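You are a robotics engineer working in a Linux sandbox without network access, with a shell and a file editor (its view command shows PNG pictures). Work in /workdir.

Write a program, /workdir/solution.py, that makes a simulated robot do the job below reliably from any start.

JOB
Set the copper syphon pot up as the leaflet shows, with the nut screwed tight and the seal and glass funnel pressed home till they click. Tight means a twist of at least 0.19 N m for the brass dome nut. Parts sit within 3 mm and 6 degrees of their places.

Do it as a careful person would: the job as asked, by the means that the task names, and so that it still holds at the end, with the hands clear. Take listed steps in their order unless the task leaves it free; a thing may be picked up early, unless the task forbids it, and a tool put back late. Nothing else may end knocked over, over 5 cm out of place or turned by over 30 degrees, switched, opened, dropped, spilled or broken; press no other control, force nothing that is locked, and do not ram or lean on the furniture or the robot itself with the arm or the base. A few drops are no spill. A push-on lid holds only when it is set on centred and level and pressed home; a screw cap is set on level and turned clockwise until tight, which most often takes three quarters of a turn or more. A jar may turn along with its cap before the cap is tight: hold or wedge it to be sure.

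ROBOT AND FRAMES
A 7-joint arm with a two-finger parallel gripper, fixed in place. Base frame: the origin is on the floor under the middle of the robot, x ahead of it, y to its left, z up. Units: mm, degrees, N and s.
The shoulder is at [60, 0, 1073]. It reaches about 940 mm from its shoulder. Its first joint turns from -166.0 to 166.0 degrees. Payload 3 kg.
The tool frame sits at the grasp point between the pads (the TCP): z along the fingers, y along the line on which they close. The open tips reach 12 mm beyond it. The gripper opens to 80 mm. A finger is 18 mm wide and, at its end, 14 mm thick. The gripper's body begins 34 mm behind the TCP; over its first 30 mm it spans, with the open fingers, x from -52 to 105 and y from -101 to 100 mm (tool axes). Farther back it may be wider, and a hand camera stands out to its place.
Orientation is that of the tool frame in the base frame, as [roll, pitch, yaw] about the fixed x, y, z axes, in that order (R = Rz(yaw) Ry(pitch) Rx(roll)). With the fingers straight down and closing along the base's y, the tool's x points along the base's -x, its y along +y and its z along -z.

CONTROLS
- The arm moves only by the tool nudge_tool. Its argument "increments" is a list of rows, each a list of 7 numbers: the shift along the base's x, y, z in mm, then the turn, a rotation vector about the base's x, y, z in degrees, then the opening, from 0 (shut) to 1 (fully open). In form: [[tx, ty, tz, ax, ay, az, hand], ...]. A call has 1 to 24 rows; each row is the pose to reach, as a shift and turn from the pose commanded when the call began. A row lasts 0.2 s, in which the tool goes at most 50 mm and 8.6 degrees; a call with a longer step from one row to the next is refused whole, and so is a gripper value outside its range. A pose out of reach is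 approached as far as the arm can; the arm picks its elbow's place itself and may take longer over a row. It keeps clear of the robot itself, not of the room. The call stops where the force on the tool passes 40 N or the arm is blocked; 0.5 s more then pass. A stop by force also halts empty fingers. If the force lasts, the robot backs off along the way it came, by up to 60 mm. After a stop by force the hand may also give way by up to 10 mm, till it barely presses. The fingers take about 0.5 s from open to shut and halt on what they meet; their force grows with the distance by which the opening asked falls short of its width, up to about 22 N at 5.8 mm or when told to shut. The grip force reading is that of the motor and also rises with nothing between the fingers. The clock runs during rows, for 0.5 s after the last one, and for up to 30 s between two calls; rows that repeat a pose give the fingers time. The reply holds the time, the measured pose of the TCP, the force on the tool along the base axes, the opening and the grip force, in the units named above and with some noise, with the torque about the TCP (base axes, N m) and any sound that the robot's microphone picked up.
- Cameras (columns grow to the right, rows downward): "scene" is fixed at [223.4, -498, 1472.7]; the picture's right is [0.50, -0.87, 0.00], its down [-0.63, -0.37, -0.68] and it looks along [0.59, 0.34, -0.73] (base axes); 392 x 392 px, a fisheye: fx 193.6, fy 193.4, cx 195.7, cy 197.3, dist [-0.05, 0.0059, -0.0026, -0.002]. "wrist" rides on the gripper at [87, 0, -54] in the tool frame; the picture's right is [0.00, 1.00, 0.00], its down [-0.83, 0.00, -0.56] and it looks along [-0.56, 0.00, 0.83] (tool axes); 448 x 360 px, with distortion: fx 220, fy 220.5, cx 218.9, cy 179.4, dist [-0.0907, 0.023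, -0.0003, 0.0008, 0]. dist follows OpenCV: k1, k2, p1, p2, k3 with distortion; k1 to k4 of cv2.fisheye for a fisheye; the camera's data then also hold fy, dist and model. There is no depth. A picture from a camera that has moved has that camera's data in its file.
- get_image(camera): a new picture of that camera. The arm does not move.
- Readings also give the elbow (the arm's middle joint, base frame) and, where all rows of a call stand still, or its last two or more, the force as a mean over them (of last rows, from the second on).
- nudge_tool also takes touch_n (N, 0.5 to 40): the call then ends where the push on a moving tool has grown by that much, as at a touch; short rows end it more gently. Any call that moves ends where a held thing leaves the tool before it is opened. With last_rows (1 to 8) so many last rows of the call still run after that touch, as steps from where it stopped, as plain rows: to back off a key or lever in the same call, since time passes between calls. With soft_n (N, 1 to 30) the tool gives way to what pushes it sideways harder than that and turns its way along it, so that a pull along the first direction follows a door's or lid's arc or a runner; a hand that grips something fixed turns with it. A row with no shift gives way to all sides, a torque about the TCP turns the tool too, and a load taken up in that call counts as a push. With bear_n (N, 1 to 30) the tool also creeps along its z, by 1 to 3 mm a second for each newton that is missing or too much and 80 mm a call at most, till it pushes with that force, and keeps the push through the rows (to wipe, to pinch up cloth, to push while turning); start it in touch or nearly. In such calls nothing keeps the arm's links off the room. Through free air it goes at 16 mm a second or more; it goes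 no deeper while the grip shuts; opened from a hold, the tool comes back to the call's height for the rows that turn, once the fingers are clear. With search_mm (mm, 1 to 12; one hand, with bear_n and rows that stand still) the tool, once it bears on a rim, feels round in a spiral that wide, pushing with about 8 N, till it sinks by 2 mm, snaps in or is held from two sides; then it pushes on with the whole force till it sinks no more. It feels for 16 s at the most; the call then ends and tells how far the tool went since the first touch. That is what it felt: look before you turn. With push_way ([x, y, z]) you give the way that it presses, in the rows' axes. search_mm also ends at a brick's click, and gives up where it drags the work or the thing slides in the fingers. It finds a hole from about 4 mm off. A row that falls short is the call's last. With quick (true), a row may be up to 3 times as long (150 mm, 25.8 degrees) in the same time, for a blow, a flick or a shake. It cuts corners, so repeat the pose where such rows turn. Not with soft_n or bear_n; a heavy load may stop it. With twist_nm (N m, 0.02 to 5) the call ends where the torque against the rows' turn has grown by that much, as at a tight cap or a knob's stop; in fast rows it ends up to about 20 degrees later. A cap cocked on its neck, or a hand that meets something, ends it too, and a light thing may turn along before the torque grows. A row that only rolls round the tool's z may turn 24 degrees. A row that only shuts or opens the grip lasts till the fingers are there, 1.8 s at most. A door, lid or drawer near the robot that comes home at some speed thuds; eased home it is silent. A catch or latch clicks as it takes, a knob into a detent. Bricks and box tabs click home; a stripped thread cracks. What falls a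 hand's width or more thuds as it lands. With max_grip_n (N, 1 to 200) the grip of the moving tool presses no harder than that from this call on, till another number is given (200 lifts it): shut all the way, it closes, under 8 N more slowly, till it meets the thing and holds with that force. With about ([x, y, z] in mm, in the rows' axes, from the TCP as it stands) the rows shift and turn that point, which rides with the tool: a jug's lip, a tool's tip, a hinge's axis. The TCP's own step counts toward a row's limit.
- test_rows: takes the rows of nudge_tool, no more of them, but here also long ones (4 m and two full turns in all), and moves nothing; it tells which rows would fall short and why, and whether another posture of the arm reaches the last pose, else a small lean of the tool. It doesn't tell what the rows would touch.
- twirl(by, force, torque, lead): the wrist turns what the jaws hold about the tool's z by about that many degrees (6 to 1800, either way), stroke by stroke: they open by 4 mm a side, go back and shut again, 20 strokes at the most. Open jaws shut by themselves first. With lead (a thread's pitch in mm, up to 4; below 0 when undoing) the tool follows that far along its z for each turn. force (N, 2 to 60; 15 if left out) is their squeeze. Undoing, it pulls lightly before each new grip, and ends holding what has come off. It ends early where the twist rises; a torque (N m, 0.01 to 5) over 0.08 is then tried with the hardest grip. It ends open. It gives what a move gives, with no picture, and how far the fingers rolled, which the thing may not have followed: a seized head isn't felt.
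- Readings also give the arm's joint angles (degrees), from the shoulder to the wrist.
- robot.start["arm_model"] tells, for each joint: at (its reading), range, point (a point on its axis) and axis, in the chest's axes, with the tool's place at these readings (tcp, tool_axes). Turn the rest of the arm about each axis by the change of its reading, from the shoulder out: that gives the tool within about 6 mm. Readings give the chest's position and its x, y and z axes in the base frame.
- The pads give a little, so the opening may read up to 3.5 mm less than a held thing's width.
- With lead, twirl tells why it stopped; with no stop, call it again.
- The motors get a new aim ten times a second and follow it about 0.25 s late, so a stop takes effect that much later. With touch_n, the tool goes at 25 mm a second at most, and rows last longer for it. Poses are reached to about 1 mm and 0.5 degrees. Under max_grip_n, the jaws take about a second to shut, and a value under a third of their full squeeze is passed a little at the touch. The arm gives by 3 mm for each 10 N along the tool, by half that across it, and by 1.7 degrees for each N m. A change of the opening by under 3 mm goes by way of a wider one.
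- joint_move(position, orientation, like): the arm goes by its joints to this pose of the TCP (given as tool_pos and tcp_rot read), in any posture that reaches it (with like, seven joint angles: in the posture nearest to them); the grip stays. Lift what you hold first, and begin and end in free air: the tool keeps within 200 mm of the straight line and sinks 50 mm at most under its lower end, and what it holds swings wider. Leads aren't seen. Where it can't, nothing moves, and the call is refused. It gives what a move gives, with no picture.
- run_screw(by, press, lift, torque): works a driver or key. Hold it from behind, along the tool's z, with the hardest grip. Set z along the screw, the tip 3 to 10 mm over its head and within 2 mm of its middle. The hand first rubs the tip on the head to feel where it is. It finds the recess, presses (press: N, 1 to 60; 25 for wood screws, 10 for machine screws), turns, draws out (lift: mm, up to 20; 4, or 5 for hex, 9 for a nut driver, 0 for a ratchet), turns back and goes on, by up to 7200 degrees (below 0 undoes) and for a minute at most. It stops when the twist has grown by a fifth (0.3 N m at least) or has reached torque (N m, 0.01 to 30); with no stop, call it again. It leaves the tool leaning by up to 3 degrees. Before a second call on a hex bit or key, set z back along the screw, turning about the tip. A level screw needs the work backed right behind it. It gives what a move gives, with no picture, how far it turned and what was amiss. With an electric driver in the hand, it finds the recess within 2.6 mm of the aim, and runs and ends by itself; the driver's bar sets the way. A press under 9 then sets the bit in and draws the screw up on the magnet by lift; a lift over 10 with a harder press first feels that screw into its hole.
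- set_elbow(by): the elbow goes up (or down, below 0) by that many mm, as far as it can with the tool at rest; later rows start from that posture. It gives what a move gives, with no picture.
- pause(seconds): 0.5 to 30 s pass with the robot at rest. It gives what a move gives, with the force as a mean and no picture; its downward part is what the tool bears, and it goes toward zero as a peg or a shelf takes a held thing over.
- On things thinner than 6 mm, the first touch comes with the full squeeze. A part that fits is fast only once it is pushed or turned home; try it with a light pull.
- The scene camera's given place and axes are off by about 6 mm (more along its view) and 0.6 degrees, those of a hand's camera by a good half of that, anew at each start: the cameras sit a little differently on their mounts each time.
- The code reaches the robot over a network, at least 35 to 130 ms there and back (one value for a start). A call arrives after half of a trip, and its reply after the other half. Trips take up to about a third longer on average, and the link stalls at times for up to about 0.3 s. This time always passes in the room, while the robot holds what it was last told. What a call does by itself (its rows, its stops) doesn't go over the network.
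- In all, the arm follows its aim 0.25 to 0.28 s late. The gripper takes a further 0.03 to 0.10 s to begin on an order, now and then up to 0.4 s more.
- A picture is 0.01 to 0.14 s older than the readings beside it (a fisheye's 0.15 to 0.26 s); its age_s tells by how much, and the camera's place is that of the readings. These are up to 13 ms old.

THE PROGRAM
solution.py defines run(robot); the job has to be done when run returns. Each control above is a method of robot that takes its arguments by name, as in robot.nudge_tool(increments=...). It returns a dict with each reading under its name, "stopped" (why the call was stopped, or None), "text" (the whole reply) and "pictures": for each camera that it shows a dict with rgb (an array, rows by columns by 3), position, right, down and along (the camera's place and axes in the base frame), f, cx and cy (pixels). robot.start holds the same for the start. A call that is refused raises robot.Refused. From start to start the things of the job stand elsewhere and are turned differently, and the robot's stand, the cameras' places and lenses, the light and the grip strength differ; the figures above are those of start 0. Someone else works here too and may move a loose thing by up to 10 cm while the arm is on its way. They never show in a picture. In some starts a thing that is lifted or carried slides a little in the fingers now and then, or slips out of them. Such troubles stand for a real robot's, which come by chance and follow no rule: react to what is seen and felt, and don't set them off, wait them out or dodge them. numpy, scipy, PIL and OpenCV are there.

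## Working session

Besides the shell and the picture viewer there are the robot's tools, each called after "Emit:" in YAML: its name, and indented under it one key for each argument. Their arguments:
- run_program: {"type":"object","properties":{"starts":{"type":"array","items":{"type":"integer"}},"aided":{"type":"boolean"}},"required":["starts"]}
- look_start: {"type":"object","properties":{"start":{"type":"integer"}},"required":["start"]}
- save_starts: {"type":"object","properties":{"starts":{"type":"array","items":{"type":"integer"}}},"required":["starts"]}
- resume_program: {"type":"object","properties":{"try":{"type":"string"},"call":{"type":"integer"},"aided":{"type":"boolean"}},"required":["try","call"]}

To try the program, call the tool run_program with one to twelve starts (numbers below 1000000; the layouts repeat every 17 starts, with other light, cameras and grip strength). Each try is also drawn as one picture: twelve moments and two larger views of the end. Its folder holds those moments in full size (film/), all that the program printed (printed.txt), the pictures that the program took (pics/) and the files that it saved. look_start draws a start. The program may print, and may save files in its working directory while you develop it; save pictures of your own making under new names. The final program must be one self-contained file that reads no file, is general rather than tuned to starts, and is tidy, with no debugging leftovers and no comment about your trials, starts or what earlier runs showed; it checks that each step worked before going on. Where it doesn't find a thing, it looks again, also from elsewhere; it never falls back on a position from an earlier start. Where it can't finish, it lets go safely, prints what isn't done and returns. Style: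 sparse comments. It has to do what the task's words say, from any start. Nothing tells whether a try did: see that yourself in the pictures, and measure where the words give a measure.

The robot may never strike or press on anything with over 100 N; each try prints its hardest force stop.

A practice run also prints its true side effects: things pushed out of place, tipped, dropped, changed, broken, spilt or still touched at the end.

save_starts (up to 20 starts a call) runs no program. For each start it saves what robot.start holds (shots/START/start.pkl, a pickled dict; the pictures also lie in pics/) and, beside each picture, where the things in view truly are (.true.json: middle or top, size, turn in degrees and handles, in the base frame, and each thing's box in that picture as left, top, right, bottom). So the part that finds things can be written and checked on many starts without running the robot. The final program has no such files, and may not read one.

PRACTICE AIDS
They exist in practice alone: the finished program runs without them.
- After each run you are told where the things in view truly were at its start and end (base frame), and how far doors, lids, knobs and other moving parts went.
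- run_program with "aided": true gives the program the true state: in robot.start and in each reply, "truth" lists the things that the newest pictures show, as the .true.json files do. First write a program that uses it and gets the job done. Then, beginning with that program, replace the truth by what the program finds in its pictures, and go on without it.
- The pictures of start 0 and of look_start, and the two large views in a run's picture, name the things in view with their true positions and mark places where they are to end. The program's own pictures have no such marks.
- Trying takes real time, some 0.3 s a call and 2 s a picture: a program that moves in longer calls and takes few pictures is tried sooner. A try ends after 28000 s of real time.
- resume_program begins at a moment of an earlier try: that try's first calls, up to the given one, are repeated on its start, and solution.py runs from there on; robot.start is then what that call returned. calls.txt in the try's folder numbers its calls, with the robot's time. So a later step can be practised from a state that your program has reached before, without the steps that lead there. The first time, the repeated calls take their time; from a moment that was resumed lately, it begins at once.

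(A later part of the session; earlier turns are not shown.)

Emit:
run_program:
  starts: [93,76,59,2,6,9]
  aided: true

```text
start 93: the program ran to its end; ended at 564 s after 236 calls; force stops 0; side effects: none; picture: runs/043_start93/film.png
truly, at the start (base frame, mm): copper spirit burner middle [636.0, 382.0, 769.0], turned -43.0 degrees; white wick holder middle [406.0, 698.0, 775.0], turned -36.0 degrees; steel snuffer middle [430.0, 434.0, 761.0], turned -40.0 degrees; steel windscreen middle [690.0, 311.0, 777.0], turned -24.0 degrees; copper fork arm middle [350.0, 621.0, 754.0], turned -36.0 degrees; collared glass globe middle [478.0, 672.0, 818.0], turned -36.0 degrees; white cloth filter middle [347.0, 749.0, 803.0], turned -36.0 degrees; copper syphon lid middle [747.0, 387.0, 764.0], turned -45.0 degrees; round handled stirrer middle [470.0, 738.0, 823.0], turned -36.0 degrees; brass dome nut middle [410.0, 545.0, 761.0], turned -50.0 degrees; red rubber seal middle [483.0, 375.0, 760.0], turned -40.0 degrees; small glass funnel middle [417.0, 757.0, 877.0], turned -36.0 degrees; walnut syphon stand middle [535.0, 493.0, 854.0], turned -45.0 degrees
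truly, at the end (base frame, mm): copper spirit burner middle [636.0, 382.0, 769.0], turned -43.0 degrees; white wick holder middle [406.0, 698.0, 775.0], turned -36.0 degrees; steel snuffer middle [430.0, 434.0, 761.0], turned -40.0 degrees; steel windscreen middle [690.0, 311.0, 777.0], turned -24.0 degrees; copper fork arm middle [524.0, 505.0, 944.0], turned -48.0 degrees; collared glass globe middle [547.0, 480.0, 905.0], turned -120.0 degrees; white cloth filter middle [347.0, 749.0, 803.0], turned -36.0 degrees; copper syphon lid middle [747.0, 387.0, 764.0], turned -45.0 degrees; round handled stirrer middle [470.0, 738.0, 823.0], turned -36.0 degrees; brass dome nut middle [495.0, 536.0, 960.0], turned -35.0 degrees; red rubber seal middle [547.0, 480.0, 960.0], turned -28.0 degrees; small glass funnel middle [547.0, 480.0, 977.0], turned -60.0 degrees; walnut syphon stand middle [535.0, 494.0, 854.0], turned -47.0 degrees
bear 8 snap, pop 1072.0 [-1.2, -0.5, 2.1]
{'globe': (905.0, 0), 'seal': (960.0, 0), 'funnel': (977.0, 0)}
bear 20 None 1071.9 [-2.0, -2.1, 17.2]
lift None 1087.0 [-0.5, -0.6, -0.9]
{'globe': (905.0, 0), 'seal': (975.0, 1), 'funnel': (992.0, 1)}
feel None 1073.1 [0.4, 0.3, -0.4]
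bear 8 None 1072.0 [-0.7, -0.6, 5.2]
bear 25 None 1071.8 [-1.4, -2.7, 21.3]
open None 1072.2 [0.1, 0.0, -0.1]
{'globe': (905.0, 0), 'seal': (960.0, 0), 'funnel': (977.0, 0)}
regrip bear 10 None 1072.1 [-0.4, -0.8, 9.2]
side -99.0
Stopped: done. Not done: funnel.

start 76: the program ran to its end; ended at 556 s after 218 calls; force stops 0; side effects: vac stand tipped; picture: runs/043_start76/film.png
truly, at the start (base frame, mm): copper spirit burner middle [636.0, 382.0, 769.0], turned -43.0 degrees; white wick holder middle [406.0, 698.0, 775.0], turned -36.0 degrees; steel snuffer middle [430.0, 434.0, 761.0], turned -40.0 degrees; steel windscreen middle [690.0, 311.0, 777.0], turned -24.0 degrees; copper fork arm middle [350.0, 621.0, 754.0], turned -36.0 degrees; collared glass globe middle [478.0, 672.0, 818.0], turned -36.0 degrees; white cloth filter middle [347.0, 749.0, 803.0], turned -36.0 degrees; copper syphon lid middle [747.0, 387.0, 764.0], turned -45.0 degrees; round handled stirrer middle [470.0, 738.0, 823.0], turned -36.0 degrees; brass dome nut middle [410.0, 545.0, 761.0], turned -50.0 degrees; red rubber seal middle [483.0, 375.0, 760.0], turned -40.0 degrees; small glass funnel middle [417.0, 757.0, 877.0], turned -36.0 degrees
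truly, at the end (base frame, mm): copper spirit burner middle [636.0, 382.0, 769.0], turned -43.0 degrees; white wick holder middle [405.0, 700.0, 775.0], turned -37.0 degrees; copper fork arm middle [384.0, 734.0, 858.0], turned -74.0 degrees; collared glass globe middle [399.0, 704.0, 871.0], turned -89.0 degrees; white cloth filter middle [346.0, 750.0, 802.0], turned -36.0 degrees; round handled stirrer middle [470.0, 739.0, 823.0], turned -36.0 degrees; brass dome nut middle [375.0, 756.0, 819.0], turned -91.0 degrees; red rubber seal middle [324.0, 795.0, 848.0], turned 77.0 degrees; small glass funnel middle [313.0, 803.0, 838.0], turned 95.0 degrees; walnut syphon stand middle [423.0, 652.0, 856.0], turned -65.0 degrees; beech drying board middle [437.0, 718.0, 810.0], turned -37.0 degrees
bear 8 snap 1072.4 [-0.1, -0.4, 2.3]
jerk 4 None 1074.6 [0.6, 0.7, -2.5]
 down None 1072.6 [0.1, -0.6, 0.4]
jerk 8 None 1078.9 [-0.2, -1.0, -2.6]
 down None 1072.4 [-0.2, -0.1, -0.7]
jerk 12 None 1083.3 [0.2, 0.2, -3.2]
 down None 1072.5 [-0.2, 1.0, -3.3]
jerk 16 None 1087.6 [-0.6, -0.1, -3.0]
 down None 1072.5 [0.7, 0.3, -2.3]
Stopped: no pop. Not done: funnel.

start 59: the program ran to its end; ended at 681 s after 271 calls; force stops 0; side effects: vac nut is still touched; picture: runs/043_start59/film.png
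truly, at the start (base frame, mm): copper spirit burner middle [636.0, 381.0, 769.0], turned -43.0 degrees; steel snuffer middle [430.0, 434.0, 761.0], turned -40.0 degrees; steel windscreen middle [690.0, 311.0, 777.0], turned -24.0 degrees; copper fork arm middle [351.0, 620.0, 754.0], turned -36.0 degrees; collared glass globe middle [479.0, 672.0, 818.0], turned -36.0 degrees; white cloth filter middle [347.0, 749.0, 803.0], turned -36.0 degrees; copper syphon lid middle [747.0, 387.0, 764.0], turned -45.0 degrees; brass dome nut middle [410.0, 545.0, 761.0], turned -50.0 degrees; red rubber seal middle [483.0, 375.0, 760.0], turned -40.0 degrees; small glass funnel middle [417.0, 757.0, 877.0], turned -36.0 degrees; walnut syphon stand middle [535.0, 493.0, 854.0], turned -45.0 degrees
truly, at the end (base frame, mm): copper spirit burner middle [636.0, 381.0, 769.0], turned -43.0 degrees; white wick holder middle [406.0, 698.0, 775.0], turned -36.0 degrees; steel snuffer middle [430.0, 434.0, 761.0], turned -40.0 degrees; steel windscreen middle [690.0, 311.0, 777.0], turned -24.0 degrees; copper fork arm middle [524.0, 504.0, 936.0], turned -45.0 degrees; collared glass globe middle [479.0, 672.0, 818.0], turned -36.0 degrees; white cloth filter middle [347.0, 749.0, 803.0], turned -36.0 degrees; copper syphon lid middle [747.0, 387.0, 764.0], turned -45.0 degrees; round handled stirrer middle [470.0, 738.0, 823.0], turned -36.0 degrees; brass dome nut middle [495.0, 535.0, 986.0], turned -32.0 degrees; red rubber seal middle [483.0, 375.0, 760.0], turned -40.0 degrees; small glass funnel middle [417.0, 757.0, 877.0], turned -36.0 degrees; walnut syphon stand middle [535.0, 493.0, 854.0], turned -45.0 degrees; beech drying board middle [438.0, 717.0, 810.0],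 turned -36.0 degrees; flask cup middle [679.0, 834.0, 982.0], turned -45.0 degrees; vacuum flask middle [679.0, 834.0, 876.0], turned -45.0 degrees
fork arm: it slipped out of the fingers
nut: it slipped out of the fingers
nut: it does not go in
nut: it does not go in
nut: it does not go in
nut: it does not go in
nut: it does not go in
Stopped: the nut would not go in its place. Not done: nut, globe, seal, funnel.
Withdrawing: no clear way
Withdrawing: no clear way
Withdrawing: no clear way

start 2: the program ran to its end; ended at 588 s after 240 calls; force stops 0; side effects: none; picture: runs/043_start2/film.png
truly, at the start (base frame, mm): copper spirit burner middle [621.0, 385.0, 769.0], turned -47.0 degrees; white wick holder middle [360.0, 691.0, 775.0], turned -28.0 degrees; steel snuffer middle [508.0, 354.0, 761.0], turned -40.0 degrees; steel windscreen middle [648.0, 289.0, 777.0], turned -8.0 degrees; copper fork arm middle [334.0, 552.0, 754.0], turned -34.0 degrees; collared glass globe middle [436.0, 676.0, 818.0], turned -28.0 degrees; white cloth filter middle [294.0, 733.0, 803.0], turned -28.0 degrees; copper syphon lid middle [692.0, 439.0, 764.0], turned -54.0 degrees; round handled stirrer middle [418.0, 740.0, 823.0], turned -28.0 degrees; brass dome nut middle [407.0, 473.0, 761.0], turned -68.0 degrees; red rubber seal middle [567.0, 338.0, 760.0], turned -50.0 degrees; small glass funnel middle [363.0, 751.0, 877.0], turned -28.0 degrees; walnut syphon stand middle [535.0, 493.0, 854.0], turned -45.0 degrees
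truly, at the end (base frame, mm): copper spirit burner middle [621.0, 385.0, 769.0], turned -47.0 degrees; white wick holder middle [360.0, 691.0, 775.0], turned -28.0 degrees; steel snuffer middle [508.0, 354.0, 761.0], turned -40.0 degrees; steel windscreen middle [648.0, 289.0, 777.0], turned -8.0 degrees; copper fork arm middle [523.0, 503.0, 944.0], turned -47.0 degrees; collared glass globe middle [546.0, 477.0, 905.0], turned -71.0 degrees; white cloth filter middle [294.0, 733.0, 803.0], turned -28.0 degrees; copper syphon lid middle [692.0, 439.0, 764.0], turned -54.0 degrees; round handled stirrer middle [418.0, 740.0, 823.0], turned -28.0 degrees; brass dome nut middle [494.0, 534.0, 960.0], turned -95.0 degrees; red rubber seal middle [546.0, 477.0, 960.0], turned -109.0 degrees; small glass funnel middle [546.0, 477.0, 977.0], turned -47.0 degrees; walnut syphon stand middle [534.0, 492.0, 854.0], turned -46.0 degrees
fork arm: it does not go in
fork arm: it slipped out of the fingers
bear 5 None 1073.1 [0.0, -0.2, -0.3]
{'globe': (905.0, 0), 'seal': (960.0, 0), 'funnel': (978.0, 0)}
bear 20 snap, pop 1072.2 [-0.9, -2.1, 16.3]
lift None 1086.4 [-0.5, -0.5, -0.7]
{'globe': (905.0, 0), 'seal': (974.0, 0), 'funnel': (991.0, 0)}
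feel None 1073.4 [-0.2, -0.9, 1.0]
bear 8 None 1072.1 [-0.7, -1.0, 5.4]
bear 25 None 1072.0 [-1.0, -2.3, 21.5]
open None 1072.2 [0.0, 0.1, 0.2]
{'globe': (905.0, 0), 'seal': (960.0, 0), 'funnel': (977.0, 0)}
regrip bear 10 None 1072.3 [-0.4, -0.9, 9.1]
side -99.0
Stopped: done. Not done: funnel.

start 6: the program ran to its end; ended at 559 s after 226 calls; force stops 0; side effects: none; picture: runs/043_start6/film.png
truly, at the start (base frame, mm): copper spirit burner middle [646.0, 405.0, 769.0], turned -23.0 degrees; white wick holder middle [343.0, 703.0, 775.0], turned -47.0 degrees; steel snuffer middle [477.0, 387.0, 761.0], turned -12.0 degrees; steel windscreen middle [734.0, 279.0, 777.0], turned -54.0 degrees; copper fork arm middle [340.0, 538.0, 754.0], turned -24.0 degrees; collared glass globe middle [409.0, 664.0, 818.0], turned -47.0 degrees; white cloth filter middle [294.0, 764.0, 803.0], turned -47.0 degrees; copper syphon lid middle [772.0, 365.0, 764.0], turned -42.0 degrees; round handled stirrer middle [413.0, 730.0, 823.0], turned -47.0 degrees; brass dome nut middle [423.0, 421.0, 761.0], turned -56.0 degrees; red rubber seal middle [578.0, 317.0, 760.0], turned -60.0 degrees; small glass funnel middle [365.0, 759.0, 877.0], turned -47.0 degrees
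truly, at the end (base frame, mm): copper spirit burner middle [646.0, 405.0, 769.0], turned -23.0 degrees; white wick holder middle [343.0, 703.0, 775.0], turned -47.0 degrees; steel snuffer middle [477.0, 387.0, 761.0], turned -12.0 degrees; steel windscreen middle [734.0, 279.0, 777.0], turned -54.0 degrees; copper fork arm middle [523.0, 501.0, 944.0], turned -50.0 degrees; collared glass globe middle [545.0, 474.0, 905.0], turned -74.0 degrees; white cloth filter middle [294.0, 764.0, 803.0], turned -47.0 degrees; copper syphon lid middle [772.0, 365.0, 764.0], turned -42.0 degrees; round handled stirrer middle [413.0, 730.0, 823.0], turned -47.0 degrees; brass dome nut middle [495.0, 534.0, 960.0], turned -84.0 degrees; red rubber seal middle [545.0, 473.0, 960.0], turned -51.0 degrees; small glass funnel middle [545.0, 473.0, 977.0], turned -62.0 degrees; walnut syphon stand middle [533.0, 490.0, 854.0], turned -49.0 degrees
bear 8 snap, pop 1071.9 [-1.7, -0.6, 1.4]
{'globe': (905.0, 0), 'seal': (960.0, 0), 'funnel': (977.0, 0)}
bear 20 None 1071.8 [-3.2, -1.8, 16.6]
lift None 1086.0 [-0.3, 0.0, -0.9]
{'globe': (905.0, 0), 'seal': (974.0, 1), 'funnel': (991.0, 1)}
feel None 1072.2 [-0.2, -0.9, -1.2]
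bear 8 None 1072.0 [-0.7, -1.4, 6.1]
bear 25 None 1071.9 [-1.6, -2.8, 21.4]
open None 1071.1 [-0.1, 0.0, 0.0]
{'globe': (905.0, 0), 'seal': (960.0, 0), 'funnel': (977.0, 0)}
regrip bear 10 None 1071.1 [-0.3, -1.0, 9.3]
side -99.0
Stopped: done. Not done: funnel.

start 9: the program ran to its end; ended at 2237 s after 790 calls; force stops 0; side effects: vac nut is still touched; picture: runs/043_start9/film.png
truly, at the start (base frame, mm): copper spirit burner middle [637.0, 380.0, 769.0], turned -49.0 degrees; white wick holder middle [407.0, 717.0, 775.0], turned -21.0 degrees; steel snuffer middle [484.0, 325.0, 761.0], turned -65.0 degrees; steel windscreen middle [697.0, 260.0, 777.0], turned -61.0 degrees; copper fork arm middle [339.0, 605.0, 754.0], turned -58.0 degrees; collared glass globe middle [484.0, 711.0, 818.0], turned -21.0 degrees; white cloth filter middle [336.0, 751.0, 803.0], turned -21.0 degrees; copper syphon lid middle [753.0, 369.0, 764.0], turned -43.0 degrees; round handled stirrer middle [458.0, 772.0, 823.0], turned -21.0 degrees; brass dome nut middle [473.0, 423.0, 761.0], turned -62.0 degrees; red rubber seal middle [583.0, 295.0, 760.0], turned -42.0 degrees; small glass funnel middle [402.0, 777.0, 877.0], turned -21.0 degrees; walnut syphon stand middle [535.0, 493.0, 854.0], turned -45.0 degrees
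truly, at the end (base frame, mm): copper spirit burner middle [637.0, 380.0, 769.0], turned -49.0 degrees; white wick holder middle [407.0, 717.0, 775.0], turned -21.0 degrees; steel snuffer middle [484.0, 325.0, 761.0], turned -65.0 degrees; steel windscreen middle [697.0, 260.0, 777.0], turned -61.0 degrees; copper fork arm middle [522.0, 494.0, 936.0], turned -52.0 degrees; collared glass globe middle [484.0, 711.0, 818.0], turned -21.0 degrees; white cloth filter middle [336.0, 751.0, 803.0], turned -21.0 degrees; copper syphon lid middle [753.0, 369.0, 764.0], turned -43.0 degrees; round handled stirrer middle [458.0, 772.0, 823.0], turned -21.0 degrees; brass dome nut middle [473.0, 422.0, 807.0], turned -46.0 degrees; small glass funnel middle [402.0, 777.0, 877.0], turned -21.0 degrees; walnut syphon stand middle [532.0, 482.0, 854.0], turned -52.0 degrees; beech drying board middle [432.0, 744.0, 810.0], turned -21.0 degrees; leaflet middle [889.0, 482.0, 883.0], turned -43.0 degrees
nut: it slipped out of the fingers
nut: it will not stand up
nut: it will not stand up
nut: it will not stand up
nut: it will not stand up
nut: no clear way
Stopped: the nut would not go in its place. Not done: nut, globe, seal, funnel.
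Withdrawing: no clear way
Withdrawing: no clear way
Withdrawing: no clear way
```

```bash
cd /workdir; cut -c1-230 runs/043_start59/log.txt | grep -v ' shot' | head -120
```

```text
[4] sight stand 0 0.63 t0 h0 [2,-3,3]; 0.36 t0 h0 [-73,206,3]; 0.32 t0 h0 [217,100,3]; 0.27 t0 h0 [-88,324,3]; 0.25 t0 h0 [-52,223,3]
[20] sight board 0 0.65 t0 h0 [-1,0,0]; 0.65 t0 h0 [-1,0,0]; 0.22 t0 h0 [-87,-400,0]; 0.21 t0 h0 [-64,-422,0]; 0.20 t0 h0 [-158,-324,0]
[20] see wick holder err [0.1, -0.1, 0.2] tilt 0.0/0 q 0.58
[20] see globe err [-0.5, -0.1, 0.0] tilt 0.0/0 q 0.61
[20] see funnel err [0.0, -0.1, 0.5] tilt 0.0/0 q 0.49 0.49 0.49
[20] see filter err [-0.8, -0.1, -0.5] tilt 0.0/0 q 0.68
[20] see stirrer no truth q 0.60
[20] sight windscreen 0 0.59 t0 h0 [0,0,0]; 0.50 t0 h0 [2,-1,0]; 0.21 t0 h0 [-54,70,0]; 0.13 t0 h0 [-306,290,0]; 0.12 t0 h0 [-197,67,0]
[20] sight burner 0 0.47 t0 h0 [0,1,0]; 0.26 t0 h0 [-258,213,0]; 0.20 t0 h0 [-12,10,0]; 0.19 t0 h0 [100,-9,0]; 0.19 t0 h0 [94,12,0]
[20] sight lid 0 0.63 t0 h0 [1,0,0]; 0.26 t0 h0 [-264,-11,0]; 0.25 t0 h0 [-355,210,0]; 0.20 t0 h0 [6,13,0]; 0.18 t0 h0 [-245,-14,0]
[20] sight fork arm 0 0.62 t0 h0 [0,0,0]; 0.30 t0 h0 [361,-270,0]; 0.25 t0 h0 [30,23,0]; 0.19 t0 h0 [112,-221,0]; 0.17 t0 h0 [125,-275,0]
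[20] sight seal 0 0.66 t0 h0 [0,0,0]; 0.25 t0 h0 [9,10,0]; 0.00 t0 h0 [-54,59,0]; 0.00 t0 h0 [-109,225,0]; 0.00 t0 h0 [-79,160,0]
[20] sight nut 0 0.50 t0 h0 [-1,-2,0]; 0.26 t0 h0 [-32,59,0]; 0.14 t0 h0 [-92,94,0]; 0.07 t0 h0 [116,220,0]; 0.02 t0 h0 [3,-230,0]
[20] sight snuffer 0 0.48 t0 h0 [0,0,0]; 0.17 t0 h0 [6,398,0]; 0.02 t0 h0 [-113,205,0]; 0.02 t0 h0 [12,13,0]; 0.01 t0 h0 [94,333,0]
[20] table 750.00 err [0.3, -0.2, 2.6] tilt 0.0/0 yaw -44.8/-45.0
[20] == fork arm pick  t 37.30
[24] see fork arm err [0.2, 0.6, 0.5] tilt 0.0/0 yaw -35.8/-36.0 q 0.68
[36]    nudge_tool {} [332.7, 633.3, 807.6] F [-0.6, 0.3, -0.8] w 0.00 stopped in row 6: the held thing left the tool; the commanded pose is   
[36] == fork arm REGROUP fork arm: it slipped out of the fingers t 91.70
[37] SEEK stand
[43] see board err [-1.0, 0.1, 0.0] tilt 0.0/0 yaw -36.8/-36.0 q 0.55 0.75
[43] see windscreen err [0.1, 0.4, 0.0] tilt 0.0/0 q 0.65
[43] see burner err [-0.2, 0.4, 0.1] tilt 0.0/0 q 0.48
[43] see lid err [1.0, -0.1, -0.4] tilt 0.0/0 q 0.62
[43] see fork arm err [0.1, -0.3, 0.5] tilt 0.0/0 yaw -35.4/-35.0 q 0.74
[43] see seal err [-0.2, 0.0, 0.0] tilt 0.0/0 q 0.64
[43] see nut err [-1.3, -2.5, 0.0] tilt 0.0/0 q 0.49
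[43] see snuffer err [-0.5, -0.6, 0.5] tilt 0.0/0 q 0.34
[43] see stand err [-0.3, -0.8, 2.6] tilt 0.0/0 yaw -44.9/-45.0 q 0.56
[43] SEEK fork arm
[49] see board err [-0.8, -0.1, 0.0] tilt 0.0/0 yaw -37.1/-36.0 q 0.74
[49] see seal err [-0.5, 0.9, 0.0] tilt 0.0/0 q 0.67
[49] see nut err [-0.8, -2.0, 0.0] tilt 0.0/0 q 0.58
[49] see snuffer err [-0.7, -0.8, 0.5] tilt 0.0/0 q 0.46
[49] see fork arm NONE q 
[49] sight fork arm 0 0.65 t0 h0 [0,0,0]; 0.31 t0 h0 [42,-47,0]; 0.26 t0 h0 [37,25,0]; 0.23 t0 h0 [90,11,0]; 0.21 t0 h0 [-103,-123,0]
[56] judge fork arm 0 0.64 t0 h0 [0,0,0]; 0.56 t0 h-96 [0,0,1]; 0.56 t0 h-46 [0,0,1]; 0.46 t3 h-149 [1,0,1]; 0.36 t0 h0 [8,7,0]
[56] == fork arm pick  t 137.60
[60] see fork arm err [0.2, 0.1, 0.5] tilt 0.0/0 yaw -35.2/-35.0 q 0.67
[68] picked 67.70 lean 0 yaw 54.90 q 0.58
[68] == fork arm place  t 162.20
[71] hold err [0.7, -0.0, -0.2] tilt 0.3/0 yaw -44.7/-45.0 [-0.7, 19.8, 13.1] q 0.58 0.59 0.59 0.31 0.60 0.59 0.34
[71] follow stand err [0.6, -0.2, 2.6] tilt 0.0/0 yaw -44.9/-45.0 q 0.60
[73]    nudge_tool {'touch_n': 3} [508.2, 519.6, 959.7] F [-1.0, 0.1, -0.7] w 67.70 stopped in row 13: the force on the tool changed by as much as was ask  
[73] depth 6.67 off [0.0, 0.3]
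[75] hold err [0.3, -0.4, -0.3] tilt 0.2/0 yaw -44.7/-45.0 [-0.7, 19.8, 13.1] q 0.57 0.58 0.58 0.29 0.58 0.54 0.32
[76]    nudge_tool {'bear_n': 3} [508.2, 519.6, 953.1] F [0.82, 0.72, 0.23] w 67.70   
[76] depth after 0.00
[76] release 0.00
[80] follow stand err [0.4, -0.2, 2.6] tilt 0.0/0 yaw -45.1/-45.0 q 0.58
[80] see fork arm err [0.5, -0.2, -0.1] tilt 16.0/16 yaw -45.1/-45.0 q 0.66
[80] placed err [0.5, -0.2, 8.4] tilt 0.0/16 yaw -45.1/-45.0 off seat [-0.5, 0.5, 0.0] q 
[80] == nut pick  t 183.90
[83] see nut err [0.6, -0.2, 0.0] tilt 0.0/0 q 0.75
[93] == nut REGROUP nut: it slipped out of the fingers t 205.90
[94] SEEK stand
[100] see board err [-0.9, -0.1, 0.0] tilt 0.0/0 yaw -36.9/-36.0 q 0.57 0.75
[100] see windscreen err [-0.4, 0.5, 0.0] tilt 0.0/0 q 0.62
[100] see burner err [-0.6, 0.4, 0.1] tilt 0.0/0 q 0.45
[100] see lid err [0.4, -0.2, -0.4] tilt 0.0/0 q 0.66
[100] see seal err [-0.3, -0.1, 0.0] tilt 0.0/0 q 0.68
[100] see nut NONE q 0.08
[100] sight nut 180 0.50 t0 h0 [-1,0,0]; 0.34 t0 h0 [2,7,0]; 0.21 t0 h0 [18,-78,0]; 0.19 t0 h0 [39,66,0]; 0.12 t0 h0 [44,53,0]
[100] see snuffer NONE q 0.32
[100] sight snuffer 0 0.32 t0 h0 [-1,-1,0]; 0.01 t0 h0 [69,-36,0]; 0.01 t0 h0 [11,12,0]; 0.00 t0 h0 [-8,-89,0]; 0.00 t0 h0 [-15,-82,0]
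[100] see stand err [-0.4, -0.8, 2.6] tilt 0.0/0 yaw -44.9/-45.0 q 0.57
[100] SEEK nut
[106] see board err [-1.0, 0.2, 0.0] tilt 0.0/0 yaw -36.9/-36.0 q 0.76
[106] see lid err [0.3, 0.5, -0.4] tilt 0.0/0 q 0.49
[106] see seal err [-0.3, 0.3, 0.0] tilt 0.0/0 q 0.64
[106] see snuffer err [-1.0, -1.0, 0.5] tilt 0.0/0 q 0.43
[106] see nut NONE q 
[106] sight nut 180 0.59 t72 h-160 [-2,-1,1]; 0.59 t90 h179 [-2,-1,2]; 0.55 t0 h0 [0,1,0]; 0.54 t180 h0 [-2,0,0]; 0.28 t0 h0 [6,9,0]
[108]    joint_move  [351.5, 539.4, 1124.1] F [-0.3, -1.1, 1.0] w 80.00   
[109]    joint_move  [386.9, 522.3, 1124.8] F [0.2, -0.1, 0.0] w 80.00   
[110]    joint_move  [411.2, 500.4, 1164.5] F [-1.3, 1.0, 0.5] w 80.00   
[115]    joint_move  [423.7, 506.8, 1122.7] F [0.4, -0.4, 0.0] w 80.00   
[116]    joint_move  [421.5, 513.0, 1099.5] F [0.5, 0.0, -0.3] w 80.00   
[117]    joint_move  [396.1, 520.5, 1164.7] F [-0.4, 0.4, 0.7] w 80.00   
[120] judge nut 180 0.51 t2 h-134 [0,-1,4]; 0.49 t1 h78 [0,0,4]; 0.40 t44 h-132 [-1,-2,3]; 0.24 t143 h-51 [-2,0,3]; 0.24 t72 h-162 [12,20,1]
[120] == nut pick  t 292.00
[123] see nut err [0.6, -1.1, 3.6] tilt 1.9/180 q 0.56
[133] picked 24.90 lean 0 yaw -28.98 q 0.42
[133] == nut place  t 322.50
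[136] hold err [0.6, 0.4, 3.7] tilt 0.2/179 [0.3, -0.1, 15.4] q 0.33 0.45 0.44 0.08 0.36 0.32 0.09
[136] follow stand err [0.4, -0.1, 2.6] tilt 0.0/0 yaw -44.9/-45.0 q 0.59
[141]    nudge_tool {'touch_n': 3} [494.2, 534.9, 977.9] F [0.1, 0.4, 0.0] w 24.60 stopped in row 4: the force on the tool changed by as much as was aske  
[141] depth 13.55 off [-0.4, 0.6]
[143] hold err [0.8, 0.2, 2.6] tilt 5.8/179 [1.7, -0.2, 16.2] q 0.23 0.24 0.20 0.13 0.33 0.32 0.13
[144]    nudge_tool {'bear_n': 3} [493.8, 534.9, 977.9] F [-0.1, -0.11, 2.44] w 24.60   
[145]    nudge_tool {'bear_n': 6, 'search_mm': 3} [492.2, 532.4, 977.9] F [-0.14, 0.0, 5.54] w 24.60   
[146]    nudge_tool {'touch_n': 3} [491.4, 533.5, 977.7] F [0.5, 0.7, 1.1] w 24.60 stopped in row 3: the force on the tool changed by as much as was aske  
[146] == nut REGROUP nut: it does not go in t 359.10
[147] SEEK stand
[153] see windscreen err [-0.3, 0.4, 0.0] tilt 0.0/0 q 0.63
[153] see burner err [-0.4, 0.8, 0.1] tilt 0.0/0 q 0.52
[153] see lid err [0.9, 0.2, -0.4] tilt 0.0/0 q 0.64
[153] see seal err [-0.1, 0.2, 0.0] tilt 0.0/0 q 0.66
[153] see snuffer err [-0.0, -0.6, 0.5] tilt 0.0/0 q 0.45
[153] see stand err [-0.1, -0.7, 2.6] tilt 0.0/0 yaw -45.2/-45.0 q 0.63
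[153] == nut place  t 369.60
[156] hold err [0.0, 0.2, 3.1] tilt 2.3/174 [2.2, -0.3, 15.7] q 0.37 0.39 0.14 0.09 0.44 0.15 0.08
[156] follow stand err [0.7, 0.1, 2.6] tilt 0.0/0 yaw -45.1/-45.0 q 0.60
[161]    nudge_tool {'touch_n': 3} [495.1, 535.5, 978.3] F [0.2, 0.5, 0.0] w 24.60 stopped in row 4: the force on the tool changed by as much as was aske  
[161] depth 13.48 off [0.4, 1.0]
[163] hold err [0.2, 0.3, 3.5] tilt 0.2/172 [2.2, -0.3, 15.7] q 0.32 0.32 0.12 0.13 0.33 0.12 0.14
[164]    nudge_tool {'bear_n': 3} [495.2, 535.6, 978.2] F [-0.23, -0.32, 2.56] w 24.60   
[165]    nudge_tool {'bear_n': 6, 'search_mm': 3} [492.2, 535.9, 977.2] F [-0.21, -0.08, 5.55] w 24.60   
[166]    nudge_tool {'touch_n': 3} [492.1, 535.9, 977.3] F [0.1, -0.9, 1.2] w 24.60 stopped in row 3: the force on the tool changed by as much as was aske  
[166] == nut REGROUP nut: it does not go in t 404.90
[175]    nudge_tool {'touch_n': 3} [426.4, 521.1, 768.7] F [0.0, 0.3, 0.3] w 24.60 stopped in row 24: the force on the tool changed by as much as was ask  
[177] SEEK stand
[184] see board err [-1.0, 0.2, 0.0] tilt 0.0/0 yaw -36.8/-36.0 q 0.77
[184] see windscreen err [-0.1, 0.2, 0.0] tilt 0.0/0 q 0.60
[184] see burner err [-0.4, 0.3, 0.1] tilt 0.0/0 q 0.46
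[184] see lid err [1.1, -0.2, -0.4] tilt 0.0/0 q 0.70
[184] see seal err [-0.1, -0.2, 0.0] tilt 0.0/0 q 0.64
[184] see nut err [-1.8, -0.0, 3.6] tilt 1.9/180 q 0.51
[184] see snuffer NONE q 0.32
[184] sight snuffer 0 0.32 t0 h0 [-1,-1,0]; 0.25 t0 h0 [5,6,0]; 0.01 t0 h0 [12,12,0]; 0.01 t0 h0 [69,-35,0]; 0.00 t0 h0 [-11,-86,0]
```

View /workdir/runs/043_start59/film.png

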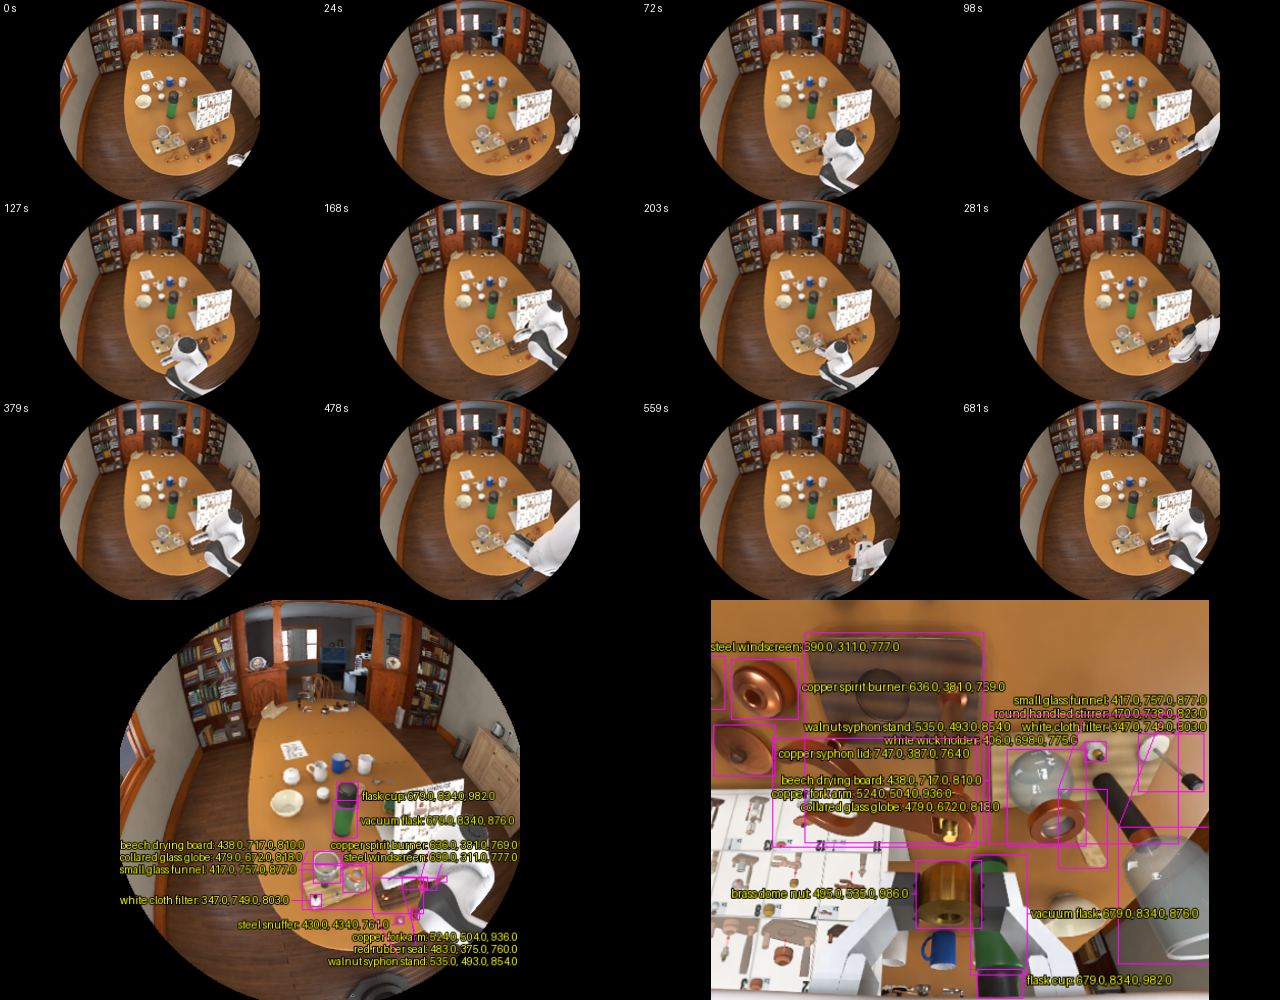

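```bash
cd /workdir; cat dev/load.py; cat src/30_vision.py; grep -n -A3 -B3 'judge nut' runs/043_start59/log.txt | cut -c1-200
```

```text
import glob, pickle, sys, time
for _f in sorted(glob.glob('/workdir/src/[1-8]*.py')): exec(compile(open(_f).read(),_f,'exec'))
MOUNT = pose((86.8, 0, -54.1), np.array([[0, 1, 0], [-0.82681, 0, -0.56248], [-0.56248, 0, 0.82681]]).T)
def given(p): return pose(p['position'],Rotation.from_matrix(np.array([p['right'],p['down'],p['along']]).T).as_matrix())
def views_of(S,mount=MOUNT):
    """old shots (no pause): tool from the camera's place, with the constant bias taken out"""
    G=[given(x['pic'])@inv(MOUNT) for x in S]; d=np.median([x['p']-g[:3,3] for x,g in zip(S,G)],0); w=np.median([rotvec(x['R']@g[:3,:3].T) for x,g in zip(S,G)],0)
    V=[View(x['pic'],pose(g[:3,3]+d,turn(*w)@g[:3,:3]),x.get('width') or 80,mount) for x,g in zip(S,G)]
    for v,x in zip(V,S): v.name,v.truth,v.fresh=x.get('name'),x.get('truth'),x.get('fresh')
    return V
def run_views(run,mount=MOUNT): return views_of(pickle.load(open(glob.glob(f'/workdir/runs/{run}*/shots.pkl')[0],'rb')),mount)
def overlay(view,shape,T,others=(),size=420,label=''):
    P,n=view.outline(shape,T,others); k=view.sees(P); uv=view.project(P)
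    if k.sum()<3: k[:]=True
    if len(uv)==0: uv=view.project(apply(T,shape.skin)); k=np.ones(len(uv),bool)
    lo,hi=uv[k].min(0),uv[k].max(0); c=(lo+hi)/2; h=max((hi-lo).max()/2+8,20); sc=size/(2*h)
    M=np.array([[-sc,0,size/2+sc*c[0]],[0,-sc,size/2+sc*c[1]]])
    im=cv2.warpAffine(view.rgb,M,(size,size),flags=cv2.INTER_CUBIC)
    for p,ok in zip(uv@M[:,:2].T+M[:,2],k): cv2.circle(im,tuple((np.clip(p,-999,9999)*16).round().astype(int).tolist()),16,(0,255,255) if ok else (255,0,255),-1,cv2.LINE_AA,4)
    cv2.putText(im,label,(3,14),0,.45,(0,0,0),3);cv2.putText(im,label,(3,14),0,.45,(255,255,0),1)
    return im
def sheet(ims,cols=4,f='/workdir/tmp/s.png'):
    ims=list(ims)
    while len(ims)%cols: ims.append(np.zeros_like(ims[0]))
    cv2.imwrite(f,np.vstack([np.hstack(ims[i:i+cols]) for i in range(0,len(ims),cols)])[...,::-1])
KEY={'holder':'wick holder','arm':'fork arm'}
def true_pose(t):
    n=t['name'].split()[-1]; n=KEY.get(n,n)
    if n not in SHAPES: return n,None
    R=turn(z=t['yaw']); return n,pose(np.array(t['centre'])-R@SHAPES[n].middle,R)
def true_poses(ts):
    d={n:T for n,T in map(true_pose,ts) if T is not None}
    for t in ts:
        n,T=true_pose(t)
        if T is not None and t['tilt']<1: d[n][2,3]=t['foot_top_z'][0]
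    return d
def survey(s, mount=None):
    f=sorted(glob.glob(f'/workdir/runs/02[01]_start{s}/shots.pkl'))[0]; S=pickle.load(open(f,'rb'))
    if mount is None: mount=pickle.load(open('/workdir/tmp/cal.pkl','rb'))[s]
    return views_of(S,mount),S[-1]['truth']
def six(C): return np.r_[C[:3,3],rotvec(C[:3,:3])]
np.set_printoptions(suppress=True,linewidth=170,precision=2)
def shots(run):
    S=pickle.load(open(glob.glob(f'/workdir/runs/{run}/shots.pkl')[0],'rb'))
    for x in S:
        x['tool']=pose(x['p'],x['R'])
        if np.ndim(x['pic']['rgb'])<3: x['pic']['rgb']=cv2.imdecode(x['pic']['rgb'],1)
    return S
def view_of(x,mount=None): return View(x['pic'],x['tool'],x['width'],x['mount'] if mount is None else mount)
def truth_of(x,n):
    t=x['truth'].get(n)
    if t is None or t['name'] not in x['fresh']: return None
    T=pose(np.array(t['centre'])-turn(z=t['yaw'])@SHAPES[n].middle,turn(z=t['yaw']))
    if n=='stand': T[2,3]=750
    return T

# ---------------------------------------------------------------- vision

FINGER = [(0, 12), (0, -6), (6, -8), (12, -20), (0, -26), (0, -36), (26, -36), (26, -23), (14, -4), (14, 12)]


def sample(image, uv):
    flat = uv.reshape(-1, 2).astype(np.float32)
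    rows = -(-len(flat) // 4096)
    grid = np.zeros((rows * 4096, 2), np.float32) if rows > 1 else np.zeros((max(1, len(flat)), 2), np.float32)
    grid[:len(flat)] = flat
    values = cv2.remap(image, grid.reshape(max(rows, 1), -1, 2), None, cv2.INTER_LINEAR)
    return values.reshape(len(grid), -1)[:len(flat)].reshape(*uv.shape[:-1], -1 if len(flat) else 3)


class View:
    """One hand-camera picture with its edge fields and the pose it was taken from."""

    def __init__(self, picture, tool, width, mount):
        self.rgb, self.tool, self.width = np.asarray(picture["rgb"]), tool, width
        self.focal = np.array([picture["f"], picture.get("fy", picture["f"])])
        self.centre = np.array([picture["cx"], picture["cy"]])
        self.dist = np.array(picture["dist"], float)
        self.image = cv2.GaussianBlur(self.rgb.astype(np.float32), (0, 0), 0.6)
        gx, gy = (cv2.Scharr(self.image, -1, *d, scale=1 / 32) for d in ((1, 0), (0, 1)))
        tensor = 0
        for weights in ((0.58, 0.58, 0.58), (1.4, -1.4, 0), (0.6, 0.6, -1.2)):
            x, y = gx @ np.float32(weights), gy @ np.float32(weights)
            tensor = tensor + np.dstack([x * x - y * y, 2 * x * y, x * x + y * y])
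        self.floor = (2.5 + 0.045 * cv2.GaussianBlur(self.image.mean(2), (0, 0), 6)) ** 2
        self.tensor = tensor / self.floor[..., None]
        self.remount(mount)

    def remount(self, mount):
        self.camera = self.tool @ mount
        self.eye = self.camera[:3, 3]
        self.free = np.ones(self.rgb.shape[:2], np.uint8)
        for side, k in itertools.product((1, -1), ((0, 1, 2, 8, 9), (2, 3, 7, 8), (3, 4, 5, 6, 7))):
            corners = [(x, side * (self.width / 2 + FINGER[i][0]), FINGER[i][1]) for i in k for x in (-10, 10)]
            cv2.fillConvexPoly(self.free, cv2.convexHull(self.project(apply(self.tool, corners)).round().astype(np.int32)), 0)
        self.free[int(self.project(apply(self.tool, [(20, -50, -36)]))[0, 1]):] = 0
        self.free = cv2.erode(self.free, np.ones((5, 5), np.uint8), borderValue=0)
        field = self.tensor[..., :2] / (self.tensor[..., 2:] + 1)
        self.field = np.dstack([field, np.ones_like(self.floor)]) * self.free[..., None]

    def project(self, points):
        c = (points - self.eye) @ self.camera[:3, :3]
        depth = np.maximum(c[..., 2], 1e-3)
        x, y = np.clip(c[..., 0] / depth, -3, 3), np.clip(c[..., 1] / depth, -3, 3)
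        k1, k2, p1, p2 = self.dist[:4]
        r2 = x * x + y * y
        gain = 1 + r2 * (k1 + r2 * k2)
        u = x * gain + 2 * p1 * x * y + p2 * (r2 + 2 * x * x)
        v = y * gain + 2 * p2 * x * y + p1 * (r2 + 2 * y * y)
        return np.stack([u, v], -1) * self.focal + self.centre

    def rays(self, uv):
        """Unit rays in the camera's own axes."""
        K = np.array([[self.focal[0], 0, self.centre[0]], [0, self.focal[1], self.centre[1]], [0, 0, 1]])
        flat = cv2.undistortPointsIter(np.array(uv, float).reshape(-1, 1, 2), K, self.dist, None, None, (3, 30, 1e-9))
        return unit(np.c_[flat[:, 0], np.ones(len(flat))])

    def sees(self, points):
        return sample(self.field, self.project(points))[..., 2] > 0.99

    def outline(self, shape, T, others=(), spacing=2.5):
        """The body's unhidden edge points, with their normals in the picture."""
        step = max(0.8, spacing * norm(apply(T, shape.middle) - self.eye) / self.focal[0])
        P, D = shape.edges(apply(inv(T), self.eye), step)
        P, D = apply(T, P), D @ T[:3, :3].T
        for other, place in others:
            back = inv(place)
            keep = ~other.hides(apply(back, P), apply(back, self.eye), 0.3)
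            P, D = P[keep], D[keep]
        return self.with_normals(P, D)

    def with_normals(self, P, D):
        along = self.project(P + 0.1 * D) - self.project(P)
        keep = norm(along) > 0.025 * self.focal[0] / norm(P - self.eye)
        return P[keep], unit(along[keep])[:, ::-1] * [1, -1]

    def nearest_edges(self, P, normals, reach):
        """For each point, the offset in pixels to the picture's edge along its normal, and a weight."""
        steps = np.arange(-reach - 0.5, reach + 0.6, 0.5)
        t = sample(self.tensor, self.project(P)[:, None] + steps[:, None] * normals[:, None])
        x, y = normals.T[:, :, None]
        aligned = t[..., 0] * (x * x - y * y) + t[..., 1] * 2 * x * y
        power = np.sqrt(np.maximum(aligned + t[..., 2], 0) / 2)
        before, here, after = power[:, :-2], power[:, 1:-1], power[:, 2:]
        merit = (np.maximum(aligned, 0) / (t[..., 2] + 1))[:, 1:-1] * ((here >= before) & (here > after))
        best = (merit * (1 + here) ** 0.3 * np.exp(-(steps[1:-1] / reach) ** 2)).argmax(1)
        at = np.arange(len(P)), best
        fine = 0.25 * (after[at] - before[at]) / np.maximum(2 * here[at] - before[at] - after[at], 1e-6)
        return steps[1:-1][best] + np.clip(fine, -0.25, 0.25), merit[at]


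def freedom(shift, turns, R=np.eye(3)):
    """Columns are the moves (shift, turn) that a fit may make, each as large as its likely error."""
    spread = np.array([*shift, *turns], float)
    return (np.kron(np.eye(2), R) * spread)[:, spread > 0]


def moved(T, move, pivot):
    R = turn(*move[3:])
    return pose(pivot + move[:3] + R @ (T[:3, 3] - pivot), R @ T[:3, :3])


def slopes(view, P, normals, pivot):
    """How far each edge point moves along its normal for each mm and degree of the body's motion."""
    uv = view.project(P)
    g = np.stack([((view.project(P + 0.05 * e) - uv) * normals).sum(1) / 0.05 for e in np.eye(3)], 1)
    return np.c_[g, np.radians(np.cross(P - pivot, g))]


def refine(shape, T, views, moves, others=(), pivot=None, reaches=(3, 2.5, 2, 1.5, 1.5)):
    """Fits a pose to the edges; returns it with the share of the edges that match."""
    prior, pivot = T, shape.middle if pivot is None else pivot
    for reach in reaches:
        centre, J, r, w, unseen = apply(T, pivot), [], [], [], 0
        for view in views:
            P, normals = view.outline(shape, T, others)
            keep = view.sees(P)
            unseen += (~keep).sum() / len(views)
            if keep.sum() > 4:
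                offset, weight = view.nearest_edges(P[keep], normals[keep], reach)
                J.append(slopes(view, P[keep], normals[keep], centre) @ moves)
                r.append(offset)
                w.append(weight)
        if not J:
            return T, 0.0
        J, r, w = np.vstack(J), np.concatenate(r), np.concatenate(w)
        gone = np.linalg.pinv(moves) @ np.r_[centre - apply(prior, pivot), rotvec(T[:3, :3] @ prior[:3, :3].T)]
        x = np.zeros(len(gone))
        for scale in (reach, reach / 2, reach / 3, reach / 3):
            weight = 0.5 * w / (1 + ((r - J @ x) / scale) ** 2)
            x = np.linalg.solve((J.T * weight) @ J + np.eye(len(x)), (J.T * weight) @ r - gone)
        T = moved(T, moves @ x, centre)
    return T, (np.minimum(1, 2 * w) * np.exp(-(r - J @ x) ** 2)).sum() / (len(r) + 0.2 * unseen + 5)


def scan(shape, views, centre, reach, step, attitudes, vacant, count):
    """The poses on a level grid at which the shape's edges agree best with the pictures."""
    block = np.r_[np.mgrid[-5:6, -5:6].reshape(2, -1), np.zeros((1, 121))].T * step
    n = max(0, int(np.ceil(reach / step / 11 - 0.5)))
    cells = centre + np.r_[np.mgrid[-n:n + 1, -n:n + 1].reshape(2, -1), np.zeros((1, (2 * n + 1) ** 2))].T * 11 * step
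    cells = cells[norm(cells - centre) < reach + 7 * step]
    cells = cells[vacant((cells[:, None] + block).reshape(-1, 3)).reshape(len(cells), -1).any(1)]
    if not len(cells):
        return []
    (sums, counts), outlines = np.zeros((2, len(cells), len(attitudes), len(block))), {}
    for view in views:
        far = norm(centre - view.eye)
        field = cv2.GaussianBlur(view.field, (0, 0), 0.3 + 0.35 * step * view.focal[0] / far)
        for i in np.flatnonzero(view.sees(cells[:, None] + block).any(1)):
            for k, T in enumerate(attitudes):
                eye = apply(inv(T), view.eye - cells[i]) - shape.middle
                key = (*np.round(5 * unit(eye)), round(2 * np.log(norm(eye))))
                if key not in outlines:
                    P, D = shape.edges(shape.middle + unit(key[:3]) * np.exp(key[3] / 2), shape.radius / 12)
                    some = np.linspace(0, len(P) - 1, min(len(P), 90)).astype(int)
                    outlines[key] = P[some], D[some]
                P, D = outlines[key]
                P, normals = view.with_normals(cells[i] + apply(T, P), D @ T[:3, :3].T)
                f, (x, y) = sample(field, view.project(P + block[:, None])), normals.T
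                sums[i, k] += (f[..., 0] @ (x * x - y * y) + f[..., 1] @ (2 * x * y)) / max(len(P), 1)
                counts[i, k] += f[..., 2].sum(1) / max(len(P), 1)
    merit = sums / (counts + 0.25 * len(views))
    spots, spins, merit = (cells[:, None] + block).reshape(-1, 3), merit.argmax(1).ravel(), merit.max(1).ravel()
    merit[(norm(spots - centre) > reach + step) | ~vacant(spots)] = 0
    found = []
    while len(found) < count and merit.max() > 0:
        best = merit.argmax()
        found.append(shifted(attitudes[spins[best]], spots[best]))
        merit[norm(spots - spots[best]) < 2.5 * step] = 0
    return found


def tint(shape, T, views):
    points = apply(T, shape.middle + (shape.skin - shape.middle) * (0.7 if shape.round else 1))
    colours = np.vstack([sample(view.image, view.project(points))[view.sees(points)] for view in views]) + 4
    return np.median(np.log(colours[:, [0, 2]] / colours[:, [1]]), 0) if len(colours) else np.zeros(2)
104-[116]    joint_move  [421.5, 513.0, 1099.5] F [0.5, 0.0, -0.3] w 80.00   
105-[117]    joint_move  [396.1, 520.5, 1164.7] F [-0.4, 0.4, 0.7] w 80.00   
106-[119]   shot 26
107:[120] judge nut 180 0.51 t2 h-134 [0,-1,4]; 0.49 t1 h78 [0,0,4]; 0.40 t44 h-132 [-1,-2,3]; 0.24 t143 h-51 [-2,0,3]; 0.24 t72 h-162 [12,20,1]
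108-[120] == nut pick  t 292.00
109-[122]   shot 27
110-[123] see nut err [0.6, -1.1, 3.6] tilt 1.9/180 q 0.56
--
173-[200]    joint_move  [422.1, 512.5, 1085.1] F [-0.1, -0.2, -0.2] w 79.90   
174-[201]    joint_move  [397.2, 519.9, 1164.9] F [0.0, 0.2, -0.1] w 79.90   
175-[203]   shot 40
176:[204] judge nut 180 0.47 t3 h176 [0,0,4]; 0.45 t4 h98 [0,0,3]; 0.41 t31 h134 [0,0,3]; 0.32 t164 h158 [0,0,0]; 0.23 t72 h-161 [9,22,1]
177-[204] == nut pick  t 510.30
178-[207]   shot 41
179-[208] see nut err [-1.5, 1.0, 3.6] tilt 3.2/180 q 0.58
```

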